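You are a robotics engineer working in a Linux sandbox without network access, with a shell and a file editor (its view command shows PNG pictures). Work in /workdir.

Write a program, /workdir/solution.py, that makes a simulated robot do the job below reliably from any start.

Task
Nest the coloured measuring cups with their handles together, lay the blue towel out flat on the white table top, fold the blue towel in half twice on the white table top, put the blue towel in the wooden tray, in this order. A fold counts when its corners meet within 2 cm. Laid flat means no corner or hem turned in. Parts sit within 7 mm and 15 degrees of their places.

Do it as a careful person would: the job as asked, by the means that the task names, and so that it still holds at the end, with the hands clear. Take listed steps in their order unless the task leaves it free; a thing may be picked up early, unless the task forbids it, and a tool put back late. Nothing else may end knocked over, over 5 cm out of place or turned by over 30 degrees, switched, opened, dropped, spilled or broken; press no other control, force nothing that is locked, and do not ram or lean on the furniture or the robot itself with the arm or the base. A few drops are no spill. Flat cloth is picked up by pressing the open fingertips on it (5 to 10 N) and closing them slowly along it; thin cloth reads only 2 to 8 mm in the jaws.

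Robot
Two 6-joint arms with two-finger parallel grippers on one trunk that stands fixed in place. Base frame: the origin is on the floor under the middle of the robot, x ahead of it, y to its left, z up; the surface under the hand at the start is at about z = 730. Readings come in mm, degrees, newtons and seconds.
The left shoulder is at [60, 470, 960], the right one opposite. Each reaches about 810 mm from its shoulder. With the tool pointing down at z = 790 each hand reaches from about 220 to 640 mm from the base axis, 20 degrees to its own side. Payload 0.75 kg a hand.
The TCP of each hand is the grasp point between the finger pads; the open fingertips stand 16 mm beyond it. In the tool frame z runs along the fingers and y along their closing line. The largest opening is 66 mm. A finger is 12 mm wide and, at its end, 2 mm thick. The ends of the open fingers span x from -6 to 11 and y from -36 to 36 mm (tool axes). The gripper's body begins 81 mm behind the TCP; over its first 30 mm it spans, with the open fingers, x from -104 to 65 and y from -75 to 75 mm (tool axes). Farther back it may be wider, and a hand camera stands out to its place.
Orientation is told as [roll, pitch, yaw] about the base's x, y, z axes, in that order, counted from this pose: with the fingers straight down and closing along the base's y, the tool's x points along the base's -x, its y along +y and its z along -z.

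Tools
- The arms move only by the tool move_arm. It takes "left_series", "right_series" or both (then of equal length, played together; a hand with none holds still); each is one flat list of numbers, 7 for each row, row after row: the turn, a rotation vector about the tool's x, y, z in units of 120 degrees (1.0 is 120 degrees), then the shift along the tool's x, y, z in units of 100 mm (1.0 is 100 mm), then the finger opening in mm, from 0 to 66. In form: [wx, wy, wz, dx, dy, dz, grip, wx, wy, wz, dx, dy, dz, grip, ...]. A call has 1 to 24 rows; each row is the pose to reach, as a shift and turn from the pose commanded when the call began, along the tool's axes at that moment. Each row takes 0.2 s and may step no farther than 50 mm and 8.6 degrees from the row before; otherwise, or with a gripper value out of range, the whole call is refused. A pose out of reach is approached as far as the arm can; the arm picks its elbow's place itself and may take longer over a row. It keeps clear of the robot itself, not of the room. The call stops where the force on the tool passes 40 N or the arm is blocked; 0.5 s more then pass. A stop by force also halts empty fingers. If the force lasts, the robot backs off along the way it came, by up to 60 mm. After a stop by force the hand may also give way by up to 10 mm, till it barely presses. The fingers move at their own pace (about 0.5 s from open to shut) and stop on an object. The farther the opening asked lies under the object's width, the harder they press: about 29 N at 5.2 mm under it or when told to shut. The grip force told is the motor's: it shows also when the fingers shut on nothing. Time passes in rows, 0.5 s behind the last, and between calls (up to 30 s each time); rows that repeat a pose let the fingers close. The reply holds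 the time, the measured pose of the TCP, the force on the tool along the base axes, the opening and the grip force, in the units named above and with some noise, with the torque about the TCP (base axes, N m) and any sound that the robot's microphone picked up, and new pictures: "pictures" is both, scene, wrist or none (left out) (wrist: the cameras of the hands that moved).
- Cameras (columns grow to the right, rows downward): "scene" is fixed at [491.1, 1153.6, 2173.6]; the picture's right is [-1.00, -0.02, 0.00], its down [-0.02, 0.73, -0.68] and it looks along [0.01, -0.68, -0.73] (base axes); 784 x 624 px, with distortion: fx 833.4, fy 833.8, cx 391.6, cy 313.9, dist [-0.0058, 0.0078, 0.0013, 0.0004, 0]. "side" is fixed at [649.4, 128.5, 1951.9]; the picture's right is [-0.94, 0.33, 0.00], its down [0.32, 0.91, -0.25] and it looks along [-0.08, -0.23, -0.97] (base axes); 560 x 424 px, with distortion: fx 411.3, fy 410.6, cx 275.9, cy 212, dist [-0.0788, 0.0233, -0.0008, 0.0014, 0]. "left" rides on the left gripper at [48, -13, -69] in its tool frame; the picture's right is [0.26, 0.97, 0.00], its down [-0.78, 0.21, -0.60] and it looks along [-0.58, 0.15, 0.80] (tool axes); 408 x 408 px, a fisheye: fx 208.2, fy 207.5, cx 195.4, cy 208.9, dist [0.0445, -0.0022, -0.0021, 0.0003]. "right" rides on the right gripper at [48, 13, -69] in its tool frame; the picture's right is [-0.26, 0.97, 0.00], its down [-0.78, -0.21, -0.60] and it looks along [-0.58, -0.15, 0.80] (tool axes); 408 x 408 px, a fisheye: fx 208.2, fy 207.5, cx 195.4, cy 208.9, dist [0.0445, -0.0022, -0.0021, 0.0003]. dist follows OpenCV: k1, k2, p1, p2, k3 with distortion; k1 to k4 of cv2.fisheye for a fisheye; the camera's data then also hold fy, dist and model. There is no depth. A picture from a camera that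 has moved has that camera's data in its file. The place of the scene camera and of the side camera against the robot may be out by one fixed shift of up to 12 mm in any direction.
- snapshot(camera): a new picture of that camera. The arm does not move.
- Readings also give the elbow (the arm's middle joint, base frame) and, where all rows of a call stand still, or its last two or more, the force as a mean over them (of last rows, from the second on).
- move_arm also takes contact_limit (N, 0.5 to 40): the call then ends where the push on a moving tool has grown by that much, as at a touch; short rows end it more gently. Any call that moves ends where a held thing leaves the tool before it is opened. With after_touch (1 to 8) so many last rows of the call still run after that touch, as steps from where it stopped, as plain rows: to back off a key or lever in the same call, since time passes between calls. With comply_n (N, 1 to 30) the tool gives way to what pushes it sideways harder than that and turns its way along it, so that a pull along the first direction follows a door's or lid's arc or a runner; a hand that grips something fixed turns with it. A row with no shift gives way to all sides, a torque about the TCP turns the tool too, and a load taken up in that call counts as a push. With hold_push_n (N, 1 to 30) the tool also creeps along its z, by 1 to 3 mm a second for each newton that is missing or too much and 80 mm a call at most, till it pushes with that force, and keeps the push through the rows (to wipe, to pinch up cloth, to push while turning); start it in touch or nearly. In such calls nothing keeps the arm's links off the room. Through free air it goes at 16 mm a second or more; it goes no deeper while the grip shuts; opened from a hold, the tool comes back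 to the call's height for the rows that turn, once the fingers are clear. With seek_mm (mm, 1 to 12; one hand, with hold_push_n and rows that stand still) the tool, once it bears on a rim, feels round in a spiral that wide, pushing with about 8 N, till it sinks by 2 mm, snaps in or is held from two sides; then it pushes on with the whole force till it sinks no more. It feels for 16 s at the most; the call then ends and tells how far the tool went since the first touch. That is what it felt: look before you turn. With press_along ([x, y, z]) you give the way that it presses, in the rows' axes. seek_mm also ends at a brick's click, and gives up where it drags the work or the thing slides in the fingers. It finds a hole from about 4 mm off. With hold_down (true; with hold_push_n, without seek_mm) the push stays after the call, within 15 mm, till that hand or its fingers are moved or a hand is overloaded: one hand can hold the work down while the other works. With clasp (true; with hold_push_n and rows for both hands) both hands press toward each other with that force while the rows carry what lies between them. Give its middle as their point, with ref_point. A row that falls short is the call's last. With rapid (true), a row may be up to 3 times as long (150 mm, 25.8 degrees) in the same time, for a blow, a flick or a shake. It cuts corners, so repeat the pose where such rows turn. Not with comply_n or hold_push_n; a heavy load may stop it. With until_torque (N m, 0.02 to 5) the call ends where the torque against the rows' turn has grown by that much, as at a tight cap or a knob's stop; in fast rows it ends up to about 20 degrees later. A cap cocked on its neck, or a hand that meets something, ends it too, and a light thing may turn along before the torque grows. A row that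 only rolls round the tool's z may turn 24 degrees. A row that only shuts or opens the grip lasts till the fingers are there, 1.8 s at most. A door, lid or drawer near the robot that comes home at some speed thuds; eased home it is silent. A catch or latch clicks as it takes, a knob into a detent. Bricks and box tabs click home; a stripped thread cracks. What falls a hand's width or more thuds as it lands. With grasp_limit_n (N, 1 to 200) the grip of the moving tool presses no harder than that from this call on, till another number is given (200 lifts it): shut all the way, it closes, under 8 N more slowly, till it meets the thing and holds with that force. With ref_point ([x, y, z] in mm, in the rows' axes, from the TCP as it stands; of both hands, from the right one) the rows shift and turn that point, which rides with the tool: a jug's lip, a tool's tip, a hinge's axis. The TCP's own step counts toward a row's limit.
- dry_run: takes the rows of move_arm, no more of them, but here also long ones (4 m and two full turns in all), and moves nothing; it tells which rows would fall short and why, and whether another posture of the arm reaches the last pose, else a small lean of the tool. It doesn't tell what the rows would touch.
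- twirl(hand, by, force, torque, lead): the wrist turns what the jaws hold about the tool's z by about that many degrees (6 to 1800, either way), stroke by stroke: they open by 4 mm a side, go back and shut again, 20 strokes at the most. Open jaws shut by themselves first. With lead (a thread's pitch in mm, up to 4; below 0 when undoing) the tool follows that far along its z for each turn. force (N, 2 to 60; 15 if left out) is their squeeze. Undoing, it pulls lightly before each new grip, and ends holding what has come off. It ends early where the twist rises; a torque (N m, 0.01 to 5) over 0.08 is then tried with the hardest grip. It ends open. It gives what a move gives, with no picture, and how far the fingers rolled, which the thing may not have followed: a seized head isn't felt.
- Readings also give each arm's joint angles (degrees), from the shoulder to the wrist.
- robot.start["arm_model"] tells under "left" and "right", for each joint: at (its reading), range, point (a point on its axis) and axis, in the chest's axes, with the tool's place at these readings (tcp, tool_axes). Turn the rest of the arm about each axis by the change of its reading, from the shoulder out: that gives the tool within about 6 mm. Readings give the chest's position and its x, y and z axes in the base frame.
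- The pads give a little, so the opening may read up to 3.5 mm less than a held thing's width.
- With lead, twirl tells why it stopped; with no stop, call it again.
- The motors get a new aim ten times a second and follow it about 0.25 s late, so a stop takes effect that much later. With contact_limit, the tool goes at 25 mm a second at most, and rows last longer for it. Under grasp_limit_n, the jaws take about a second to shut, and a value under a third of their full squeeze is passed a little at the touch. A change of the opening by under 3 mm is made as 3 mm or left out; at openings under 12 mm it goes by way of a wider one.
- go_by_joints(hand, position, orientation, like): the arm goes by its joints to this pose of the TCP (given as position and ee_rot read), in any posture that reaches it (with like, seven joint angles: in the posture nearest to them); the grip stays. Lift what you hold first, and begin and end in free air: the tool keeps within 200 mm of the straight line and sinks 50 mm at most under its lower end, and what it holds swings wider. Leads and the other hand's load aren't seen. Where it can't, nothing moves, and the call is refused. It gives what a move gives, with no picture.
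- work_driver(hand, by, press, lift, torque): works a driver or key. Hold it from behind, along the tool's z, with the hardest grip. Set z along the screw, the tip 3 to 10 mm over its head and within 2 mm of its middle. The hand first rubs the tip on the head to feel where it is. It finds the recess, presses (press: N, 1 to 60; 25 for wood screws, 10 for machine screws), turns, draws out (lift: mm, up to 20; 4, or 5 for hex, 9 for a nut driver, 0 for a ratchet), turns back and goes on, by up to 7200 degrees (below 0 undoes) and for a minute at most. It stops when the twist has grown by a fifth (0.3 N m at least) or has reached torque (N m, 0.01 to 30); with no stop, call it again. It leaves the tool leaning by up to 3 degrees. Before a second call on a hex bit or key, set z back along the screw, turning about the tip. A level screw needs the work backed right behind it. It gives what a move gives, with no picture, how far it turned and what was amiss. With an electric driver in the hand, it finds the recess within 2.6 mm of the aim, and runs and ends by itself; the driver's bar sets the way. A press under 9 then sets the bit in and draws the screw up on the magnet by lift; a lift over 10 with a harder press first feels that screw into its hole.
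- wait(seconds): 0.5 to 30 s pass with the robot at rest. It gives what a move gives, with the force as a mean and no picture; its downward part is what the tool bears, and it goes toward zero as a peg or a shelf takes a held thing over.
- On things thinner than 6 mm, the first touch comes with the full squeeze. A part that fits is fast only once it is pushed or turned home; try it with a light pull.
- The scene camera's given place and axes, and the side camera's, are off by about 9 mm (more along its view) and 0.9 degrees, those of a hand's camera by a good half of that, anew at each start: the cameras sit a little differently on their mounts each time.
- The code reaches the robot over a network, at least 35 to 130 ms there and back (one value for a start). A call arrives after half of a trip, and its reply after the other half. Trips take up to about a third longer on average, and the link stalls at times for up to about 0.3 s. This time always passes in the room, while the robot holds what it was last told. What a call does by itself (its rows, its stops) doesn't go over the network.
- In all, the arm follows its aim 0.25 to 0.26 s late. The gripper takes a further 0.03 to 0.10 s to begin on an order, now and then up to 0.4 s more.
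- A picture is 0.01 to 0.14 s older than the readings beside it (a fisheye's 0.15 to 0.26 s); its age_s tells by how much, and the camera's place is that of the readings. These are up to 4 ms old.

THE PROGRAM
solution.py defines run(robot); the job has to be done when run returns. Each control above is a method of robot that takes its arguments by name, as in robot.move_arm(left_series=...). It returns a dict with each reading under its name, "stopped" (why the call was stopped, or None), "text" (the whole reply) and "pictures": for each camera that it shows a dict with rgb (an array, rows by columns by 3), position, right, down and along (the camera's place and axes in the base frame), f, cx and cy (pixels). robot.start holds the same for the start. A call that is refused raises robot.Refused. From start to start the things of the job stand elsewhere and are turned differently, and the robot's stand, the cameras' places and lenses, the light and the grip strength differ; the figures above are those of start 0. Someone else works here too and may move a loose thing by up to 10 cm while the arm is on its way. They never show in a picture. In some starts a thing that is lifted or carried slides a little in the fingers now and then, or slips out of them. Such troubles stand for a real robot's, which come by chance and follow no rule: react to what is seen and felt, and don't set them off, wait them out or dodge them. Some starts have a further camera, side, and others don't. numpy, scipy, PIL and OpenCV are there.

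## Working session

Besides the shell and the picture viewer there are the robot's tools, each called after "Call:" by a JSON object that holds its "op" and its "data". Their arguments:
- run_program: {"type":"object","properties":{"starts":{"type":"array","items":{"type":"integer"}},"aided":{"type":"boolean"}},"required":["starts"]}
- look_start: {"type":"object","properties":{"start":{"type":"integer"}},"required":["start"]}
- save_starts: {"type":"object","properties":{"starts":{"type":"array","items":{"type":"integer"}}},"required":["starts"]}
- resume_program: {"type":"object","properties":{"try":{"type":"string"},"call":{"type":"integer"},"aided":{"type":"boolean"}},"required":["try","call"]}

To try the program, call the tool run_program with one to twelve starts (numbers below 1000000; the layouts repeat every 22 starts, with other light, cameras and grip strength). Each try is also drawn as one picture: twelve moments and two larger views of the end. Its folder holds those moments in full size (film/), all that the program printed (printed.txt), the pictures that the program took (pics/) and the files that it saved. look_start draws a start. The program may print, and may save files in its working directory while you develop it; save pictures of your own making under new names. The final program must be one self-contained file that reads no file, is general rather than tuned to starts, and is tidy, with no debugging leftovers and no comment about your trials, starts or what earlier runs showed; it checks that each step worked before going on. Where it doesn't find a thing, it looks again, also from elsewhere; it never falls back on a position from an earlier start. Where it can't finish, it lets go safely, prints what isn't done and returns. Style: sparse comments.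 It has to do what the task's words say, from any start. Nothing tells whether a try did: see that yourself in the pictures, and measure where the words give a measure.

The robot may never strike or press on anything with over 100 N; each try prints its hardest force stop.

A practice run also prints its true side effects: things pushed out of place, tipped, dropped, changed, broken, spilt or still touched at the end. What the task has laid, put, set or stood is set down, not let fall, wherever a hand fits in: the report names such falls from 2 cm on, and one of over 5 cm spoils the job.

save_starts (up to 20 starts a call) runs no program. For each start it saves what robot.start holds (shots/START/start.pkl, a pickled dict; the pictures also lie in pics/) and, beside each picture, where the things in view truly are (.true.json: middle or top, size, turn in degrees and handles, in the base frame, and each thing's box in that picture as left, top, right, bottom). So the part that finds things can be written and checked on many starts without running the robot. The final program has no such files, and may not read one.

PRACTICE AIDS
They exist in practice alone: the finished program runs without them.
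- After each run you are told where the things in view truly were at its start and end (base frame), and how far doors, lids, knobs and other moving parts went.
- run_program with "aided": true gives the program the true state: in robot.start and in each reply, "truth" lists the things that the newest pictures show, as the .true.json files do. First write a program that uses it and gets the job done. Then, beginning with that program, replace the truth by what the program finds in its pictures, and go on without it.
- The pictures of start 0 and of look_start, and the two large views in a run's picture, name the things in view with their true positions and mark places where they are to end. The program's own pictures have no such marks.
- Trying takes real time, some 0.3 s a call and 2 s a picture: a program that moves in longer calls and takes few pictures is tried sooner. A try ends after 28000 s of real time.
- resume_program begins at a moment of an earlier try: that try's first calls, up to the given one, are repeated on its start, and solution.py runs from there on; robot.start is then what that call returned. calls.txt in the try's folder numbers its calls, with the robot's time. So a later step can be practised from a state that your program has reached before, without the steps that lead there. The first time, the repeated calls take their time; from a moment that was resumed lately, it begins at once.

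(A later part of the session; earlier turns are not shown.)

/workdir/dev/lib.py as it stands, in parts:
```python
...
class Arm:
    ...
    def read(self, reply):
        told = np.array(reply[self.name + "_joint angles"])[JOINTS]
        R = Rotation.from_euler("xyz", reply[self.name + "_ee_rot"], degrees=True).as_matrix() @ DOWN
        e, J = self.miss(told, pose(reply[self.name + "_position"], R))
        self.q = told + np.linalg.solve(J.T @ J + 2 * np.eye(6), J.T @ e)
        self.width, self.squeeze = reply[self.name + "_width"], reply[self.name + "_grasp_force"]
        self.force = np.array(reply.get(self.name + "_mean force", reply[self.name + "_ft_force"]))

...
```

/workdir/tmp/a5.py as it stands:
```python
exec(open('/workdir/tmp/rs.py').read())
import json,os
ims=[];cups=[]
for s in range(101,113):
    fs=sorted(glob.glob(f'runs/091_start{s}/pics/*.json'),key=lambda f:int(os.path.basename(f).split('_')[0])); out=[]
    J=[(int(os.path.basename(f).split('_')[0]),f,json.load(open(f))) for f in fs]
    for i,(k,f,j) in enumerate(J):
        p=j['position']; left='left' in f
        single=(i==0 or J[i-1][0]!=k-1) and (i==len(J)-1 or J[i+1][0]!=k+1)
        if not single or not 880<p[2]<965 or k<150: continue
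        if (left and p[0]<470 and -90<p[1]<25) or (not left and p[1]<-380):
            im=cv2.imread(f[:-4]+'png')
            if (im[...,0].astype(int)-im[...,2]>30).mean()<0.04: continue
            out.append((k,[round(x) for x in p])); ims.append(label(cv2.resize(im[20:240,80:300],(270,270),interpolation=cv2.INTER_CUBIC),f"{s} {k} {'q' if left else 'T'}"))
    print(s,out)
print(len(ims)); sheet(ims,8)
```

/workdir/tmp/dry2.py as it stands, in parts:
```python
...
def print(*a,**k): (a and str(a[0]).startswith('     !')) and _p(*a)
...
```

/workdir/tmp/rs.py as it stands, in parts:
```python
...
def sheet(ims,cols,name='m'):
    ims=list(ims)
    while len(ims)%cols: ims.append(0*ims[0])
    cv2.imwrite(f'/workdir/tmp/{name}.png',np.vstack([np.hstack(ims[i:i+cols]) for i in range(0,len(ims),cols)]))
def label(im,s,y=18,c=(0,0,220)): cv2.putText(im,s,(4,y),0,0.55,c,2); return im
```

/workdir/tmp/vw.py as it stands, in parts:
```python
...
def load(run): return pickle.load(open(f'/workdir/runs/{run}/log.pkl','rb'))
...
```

View /workdir/tmp/m.png

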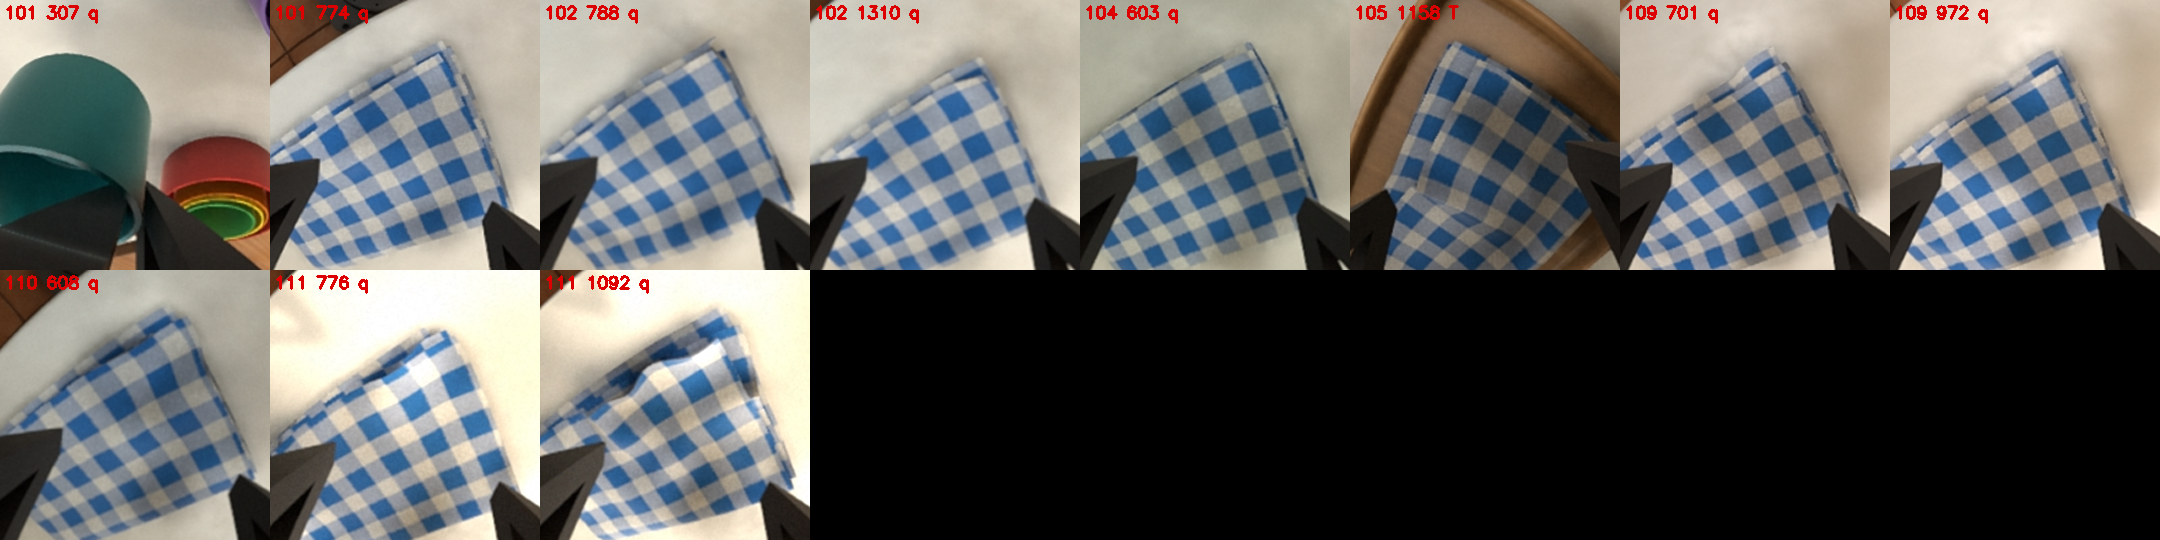

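```bash
cd /workdir; sed -i 's/if not single or not 880<p\[2\]<965 or k<150: continue/if not single or not 880<p[2]<975 or k<350: continue/; s/if (left and p\[0\]<470 and -90<p\[1\]<25) or (not left and p\[1\]<-380):/if (left and p[0]<330 and 25<=p[1]<75) or (not left and p[1]<-250 and abs(bearing(np.array(j["along"]))-45)<35):/' tmp/a5.py; sed -i 's/^print(len(ims)); sheet(ims,8)/sheet(ims,8)/' tmp/a5.py; python3 tmp/a5.py; python3 - <<'E'
import cv2,glob,os,json,numpy as np
ims=[]
fs=sorted(glob.glob('runs/091_start112/pics/*.png'),key=lambda f:int(os.path.basename(f).split('_')[0]))
for f in fs:
    k=int(os.path.basename(f).split('_')[0])
    if 215<k<420:
        im=cv2.resize(cv2.imread(f),(250,250)); cv2.putText(im,os.path.basename(f)[:-4],(4,18),0,0.55,(0,0,220),2); ims.append(im)
ims=ims[:40]
while len(ims)%8: ims.append(0*ims[0])
cv2.imwrite('tmp/c.png',np.vstack([np.hstack(ims[i:i+8]) for i in range(0,len(ims),8)]))
E
sed -n 95,181p src/p3_sight.py
```

```text
101 []
102 []
103 []
104 []
105 []
106 []
107 []
108 []
109 []
110 []
111 []
112 []

    def handle_missing(self, view):
        """Tells whether the picture shows something else where the handle should be. Glare may have bleached it."""
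        low, high, _ = self.colour
        tinted = ((view.hue - low + 8) % 360 < high - low + 16) & (view.saturation > 0.1) & ~view.dark
        reach = np.arange(self.radius + 10, self.radius + HANDLE - 5, 2)
        uv = view.project(carry(self.pose, np.c_[reach, 0 * reach, 0 * reach + self.height]))[None]
        coloured = sample(cv2.dilate(cv2.medianBlur(np.uint8(tinted), 3), np.ones((7, 7))), uv)
        return ((sample(unblocked(view), uv) > 0.5) & (coloured < 0.5)).mean() > 0.6

    def outline(self, eye):
        """Points of the silhouette as seen from eye, their tangents and their outward directions."""
        radius, height = self.radius, self.height
        radial = np.array([heading(a) for a in np.arange(3, 360, 6)])
        near = radial @ eye > radius
        if self.nested:
            radial, near = radial[~near], near[~near]
        points = [np.where(near[:, None], radial * (radius - 0.3) + UP * 0.3, radial * radius + UP * height)]
        tangents = [np.cross(UP, radial)]
        outward = [radial + np.where(near[:, None], -UP, UP) * 0.7]
        if not self.nested and norm(eye[:2]) > radius + 3:
            for side in (-1, 1):
                r = heading(bearing(eye) + side * math.degrees(math.acos(radius / norm(eye[:2]))))
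                points.append(r * radius + UP * np.linspace(5, height - 5, 7)[:, None])
                tangents.append(np.tile(UP, (7, 1)))
                outward.append(np.tile(r, (7, 1)))
        x = np.linspace(4, HANDLE - 9, 8)
        half = 7.1 + 3.9 * x / HANDLE
        rim = np.vstack([np.c_[x, half], np.c_[x, -half], np.c_[[HANDLE] * 3, [-3, 0, 3]]])
        rim = np.c_[rim + [radius, 0], np.full(len(rim), height)]
        out = np.array([[0, 1, 0]] * 8 + [[0, -1, 0]] * 8 + [[1, 0, 0]] * 3, float)
        rim[:, 2] -= 2.5 * (((eye - rim) * out).sum(1) > 0)
        return np.vstack(points + [rim]), np.vstack(tangents + [np.cross(UP, out)]), np.vstack(outward + [out])

    def edges(self, view, seen, reach):
        """Silhouette points, with the pixels and normals of the colour edges found within reach of them.

        seen is the cup's pose in the camera's frame.
        """
        points, tangents, outward = self.outline(inv(seen)[:3, 3])
        uv = view.pixels(carry(seen, points))
        along = view.pixels(carry(seen, points + tangents / 2)) - uv
        normals = unit(along[:, ::-1] * [1, -1])
        normals *= np.sign((normals * (view.pixels(carry(seen, points + outward / 2)) - uv)).sum(1))[:, None]
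        offsets = np.arange(-reach - 3, reach + 3.01, 0.5)
        cut = sample(self.mask(view), uv[:, None] + normals[:, None] * offsets[:, None])
        steps = np.lib.stride_tricks.sliding_window_view(cut, 13, 1) @ (np.r_[np.ones(6), 0, -np.ones(6)] / 6)
        best = (steps - 0.3 * np.abs(offsets[6:-6]) / reach).argmax(1)
        found, offset = steps[np.arange(len(uv)), best] > 0.55, offsets[6:-6][best]
        for _ in range(2):
            line = uv[:, None] + normals[:, None] * (offset[:, None] + np.arange(-3, 3.01, 0.25))[..., None]
            colours = sample(view.image, line)
            colours -= 0.75 * colours.mean(2, keepdims=True)
            inside, outside = colours[:, :3].mean(1, keepdims=True), colours[:, -3:].mean(1, keepdims=True)
            share = ((colours - outside) * (inside - outside)).sum(2) / (((inside - outside) ** 2).sum(2) + 1e-9)
            offset = offset + (share.clip(0, 1).mean(1) - 0.5) * 6.25
        found &= sample(np.float32(~view.dark), line[:, -4:]).min(1) > 0.5
        return points[found], (uv + normals * offset[:, None])[found], normals[found]

    def fit(self, view, guess, spread, reaches=(10, 5, 2.5, 2.5)):
        """Refines a pose; spread is the doubt about its six freedoms. Also tells how many edge points agree."""
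        base, x = inv(view.pose) @ guess, np.zeros(6)
        for reach in reaches:
            edges = self.edges(view, base @ nudge(x), reach)
            if len(edges[0]) < 12:
                return guess, 0
            x = robust_fit(lambda x: misfit(view, base @ nudge(x), edges) + view.arm.blur, x, spread, max(0.5, reach / 4))
        return guess @ nudge(x), int((np.abs(misfit(view, base @ nudge(x), edges)) < 1.2).sum())

    def footprint(self, T=None):
        """Points that cover the cup as seen from above, with the radius around each."""
        along = np.r_[0, self.radius + np.array([12, 26, 40])]
        return carry(self.pose if T is None else T, np.c_[along, 0 * along, 0 * along]), np.array([self.radius, 11, 12, 12])

    def nearest(self, T):
        """The least x of the cup in this pose."""
        points, radii = self.footprint(T)
        return (points[:, 0] - radii).min()

    def track(self, view, guess):
        """Takes on the pose that fits near the guess, if there is one."""
        guess = standing(*guess[:2, 3], yaw_of(guess), self.foot)
        T, agree = self.fit(view, guess, [20, 20, 1, 0.15, 0.15, 5])
        if agree >= (20 if self.nested else 35):
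            self.pose = T
        return self.pose is T

Traceback (most recent call last):
  File "/workdir/tmp/a5.py", line 16, in <module>
    sheet(ims,8)
    ~~~~~^^^^^^^
  File "<string>", line 15, in sheet
    return _nx.concatenate(arrs, 0, dtype=dtype, casting=casting)
           ~~~~~~~~~~~~~~~^^^^^^^^^^^^^^^^^^^^^^^^^^^^^^^^^^^^^^^
ValueError: need at least one array to concatenate
```

View /workdir/tmp/m.png

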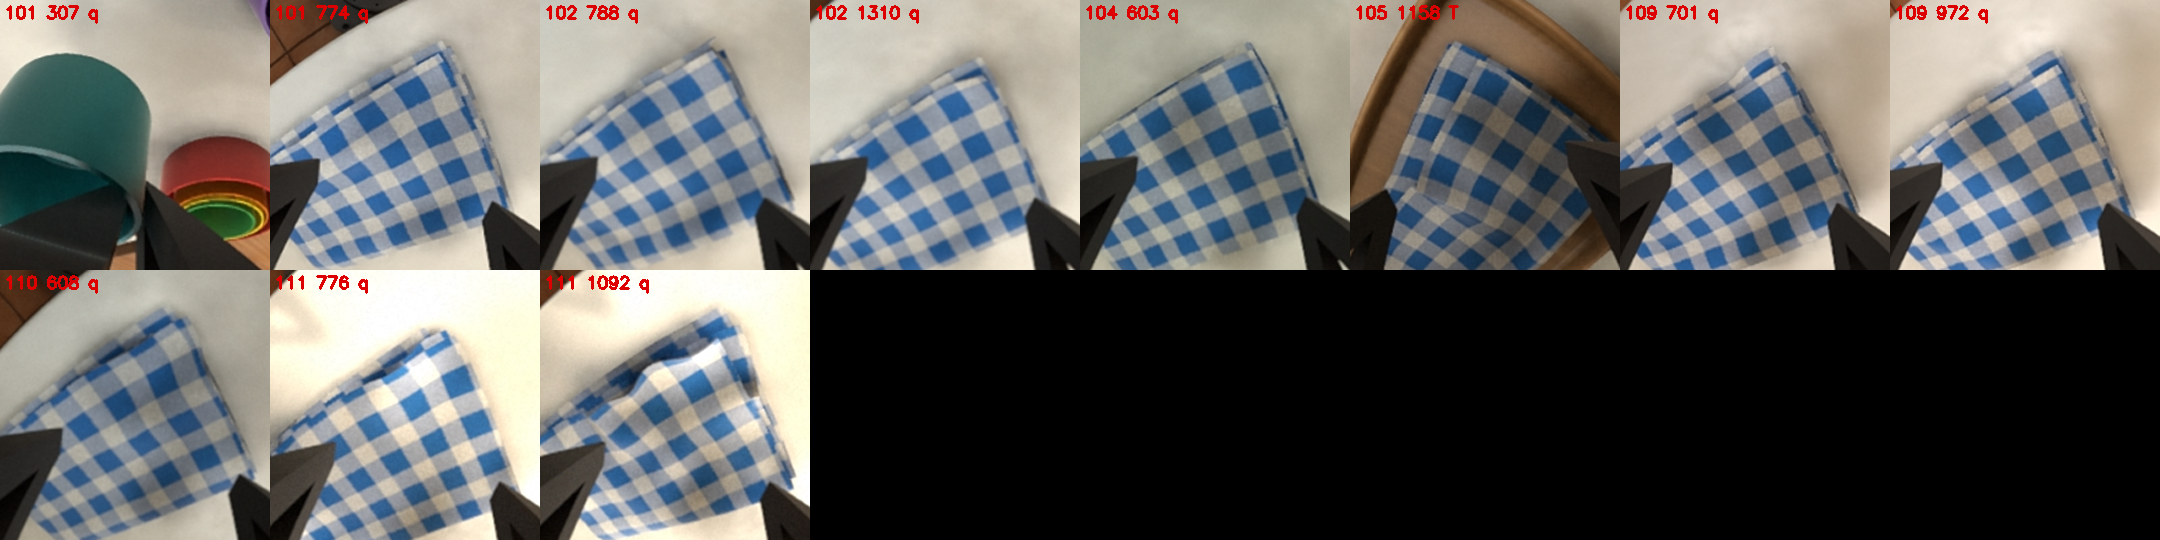

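View /workdir/tmp/c.png

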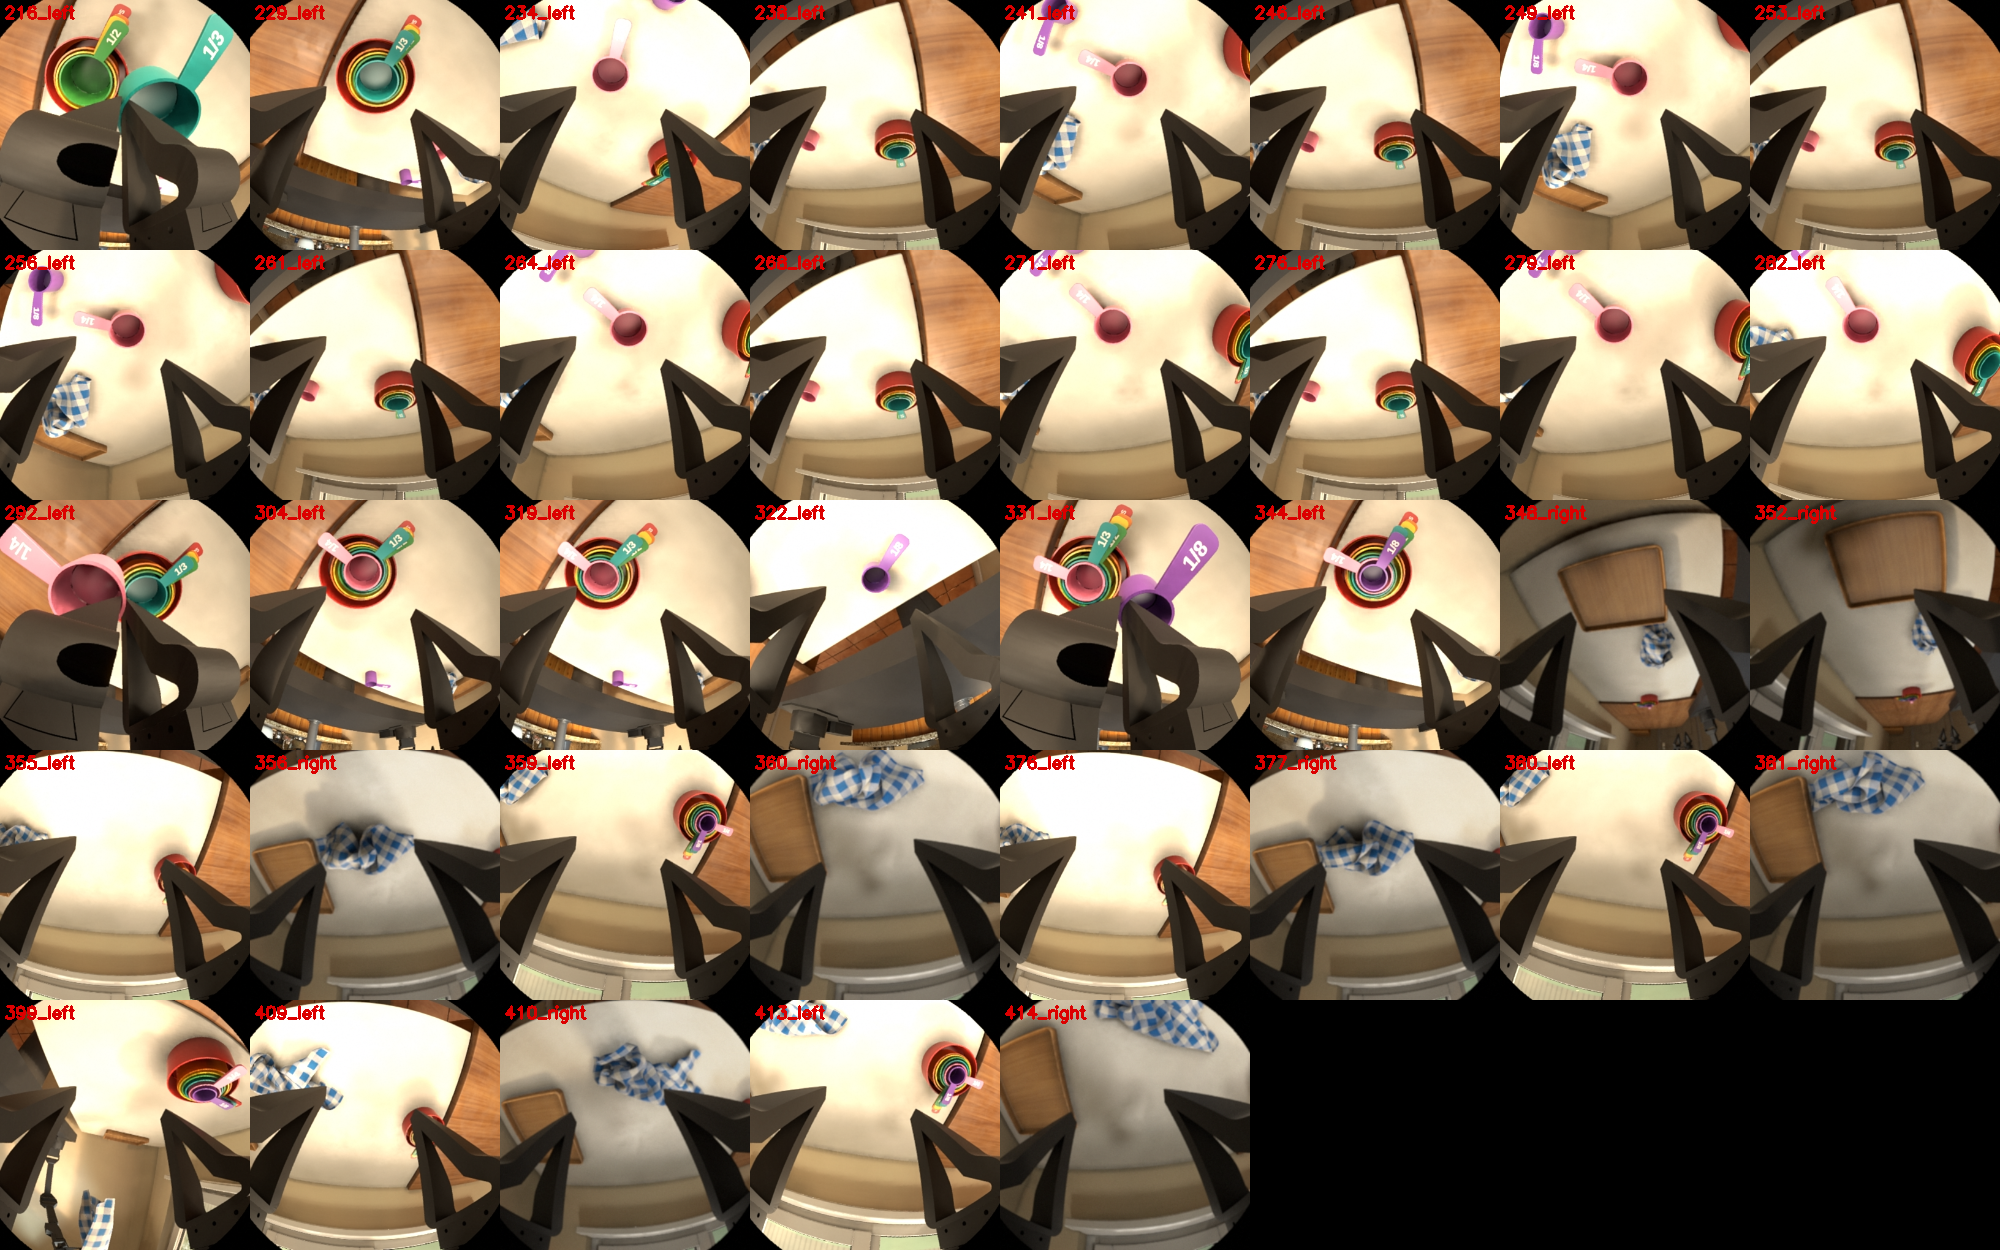

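```bash
cd /workdir; sed -n 1,94p src/p3_sight.py; cat > tmp/a6.py <<'E'
exec(open('/workdir/tmp/rs.py').read())
import json,os
ims=[]
for s in range(101,113):
    fs=sorted(glob.glob(f'runs/091_start{s}/pics/*.json'),key=lambda f:int(os.path.basename(f).split('_')[0])); out=[]
    J=[(int(os.path.basename(f).split('_')[0]),f,json.load(open(f))) for f in fs]
    for i,(k,f,j) in enumerate(J):
        if k>350 and i>4 and all('right' in J[i-m][1] and J[i-m][2]['position'][1]<-250 for m in range(4)) and j['position'][2]<min(J[i-m][2]['position'][2] for m in (1,2,3))-70:
            im=cv2.imread(f[:-4]+'png'); out.append(k); ims.append(label(cv2.resize(im[10:270,60:320],(400,400),interpolation=cv2.INTER_CUBIC),f"{s} {k}"))
    print(s,out)
sheet(ims,5,'t')
E
python3 tmp/a6.py
```

```text
# ---------------------------------------------------------------- seeing the cups

# name, radius, height, hue range, least saturation; largest first
CUP_KINDS = [("red", 59.85, 46.6, -12, 9, 0.40), ("orange", 44.9, 45.9, 10, 31, 0.62),
             ("yellow", 41.2, 45.4, 35, 86, 0.40), ("green", 35.1, 44.6, 95, 160, 0.25),
             ("teal", 30.5, 44.0, 165, 201, 0.30), ("pink", 26.05, 42.9, 305, 347, 0.22),
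             ("purple", 19.45, 42.4, 235, 290, 0.28)]
HANDLE = 50.0
WALL = 2.0
CELL = 2.0
GRID = np.stack(np.meshgrid(np.arange(100, 920, CELL), np.arange(-420, 440, CELL), [TABLE]), -1)[:, :, 0]


def peak(scores, near=None, within=None):
    if near is not None:
        scores = np.where(norm((GRID - near)[..., :2]) < within, scores, -1)
    best = np.unravel_index(scores.argmax(), scores.shape)
    return GRID[best], float(scores[best])


def balance(view):
    """Adds the picture's colours relative to the white table top."""
    height, width = view.rgb.shape[:2]
    uv = np.stack(np.meshgrid(np.arange(4, width, 4), np.arange(4, height, 4)), -1).reshape(-1, 2)
    x, y, _ = view.on_plane(uv, TABLE).T
    colours = view.rgb[uv[:, 1], uv[:, 0]].astype(float)
    bright = colours.max(1)
    pale = (colours.min(1) > 0.55 * bright) & (bright < 250) & (colours[:, 2] < 1.15 * colours[:, 0])
    on_table = pale & (x > 270) & (x < 800) & (y > -400) & (y < 240)
    pick = on_table if on_table.sum() > 60 else pale
    pick &= bright > 0.6 * np.percentile(bright[pick], 80)
    view.white = np.median(colours[pick], 0).astype(np.float32)
    view.image = cv2.GaussianBlur(view.rgb.astype(np.float32), (0, 0), 0.6) / view.white
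    view.hue, view.saturation, view.value = cv2.split(cv2.cvtColor(view.image, cv2.COLOR_RGB2HSV))
    view.dark = (view.value < 0.36) & (view.saturation * view.value < 0.09)
    return view


def unblocked(view):
    """From 0 on the fingers, the lens's rim and other dark things to 1 well clear of them."""
    free = np.uint8(~cv2.morphologyEx(np.uint8(view.dark), cv2.MORPH_OPEN, np.ones((5, 5))).astype(bool))
    for side in (-1, 1):
        uv = view.pixels(carry(inv(view.arm.mount), finger_points(view.opening, side)))
        cv2.fillConvexPoly(free, cv2.convexHull(np.int32(uv)), 0)
    free[[0, -1]] = free[:, [0, -1]] = 0
    return ((cv2.distanceTransform(free, cv2.DIST_L2, 3) - 5) / 12).clip(0, 1)


class Cup:
    """One measuring cup; its frame sits in the middle of its foot, with x along the handle."""

    def __init__(self, name, radius, height, hue_from, hue_to, saturation):
        self.name, self.radius, self.height = name, radius, height
        self.colour = hue_from, hue_to, saturation
        self.pose = None
        self.nested = self.shifted = False
        self.foot, self.doubts = TABLE, 0

    def mask(self, view, vivid=False):
        """Pixels of the cup's colour, which glare makes paler; vivid leaves out what could be wood or floor tiles."""
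        low, high, saturation = self.colour
        least = np.where(view.rgb.max(2) > 250, 0.2, min(saturation, 0.33))
        mask = ((view.hue - low) % 360 < high - low) & (view.saturation > least) & ~view.dark
        if vivid and saturation > 0.5:
            mask &= (view.saturation > saturation) & (view.value > 0.5)
        return np.float32(mask)

    def scores(self, view):
        """For each place on GRID, how well the cup's colour fills a disc of its size at rim and foot level."""
        mask = np.float32(binary_fill_holes(self.mask(view, vivid=True)))
        hull = sample(mask, view.project(GRID + UP * (self.foot - TABLE + self.height)))
        if not self.nested:
            hull *= sample(mask, view.project(GRID))
        span = CELL * np.arange(-(self.radius + 12) // CELL, (self.radius + 12) // CELL + 2)
        r = np.hypot(*np.meshgrid(span, span))
        disc, ring = r < self.radius - 1, (r > self.radius + 3) & (r < self.radius + 12)
        return cv2.filter2D(hull, -1, np.float32(disc / disc.sum() - ring / ring.sum()), borderType=cv2.BORDER_CONSTANT)

    def handle_yaw(self, view, place):
        """The bearing of the handle, and how clearly it shows."""
        yaws = np.arange(0, 360, 2)
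        along = np.array([heading(a) for a in yaws])[:, None, None]
        across = np.cross(UP, along)
        reach = np.arange(self.radius + 8, self.radius + HANDLE - 3, 3)[None, :, None, None]
        mask = self.mask(view)

        def cover(offsets):
            points = place + UP * self.height + along * reach + across * np.array(offsets)[:, None]
            return sample(mask, view.project(points.reshape(len(yaws), -1, 3))).mean(1)

        score = cover([-6, -3, 0, 3, 6]) - cover([-18, -14, 14, 18])
        score = (score + np.roll(score, 1) + np.roll(score, -1)) / 3
        return float(yaws[score.argmax()]), float(score.max())
101 [807]
102 [819, 1340]
103 []
104 [636, 881]
105 [1158]
106 []
107 [614]
108 [847]
109 [732, 1004]
110 [639]
111 [807]
112 []
```

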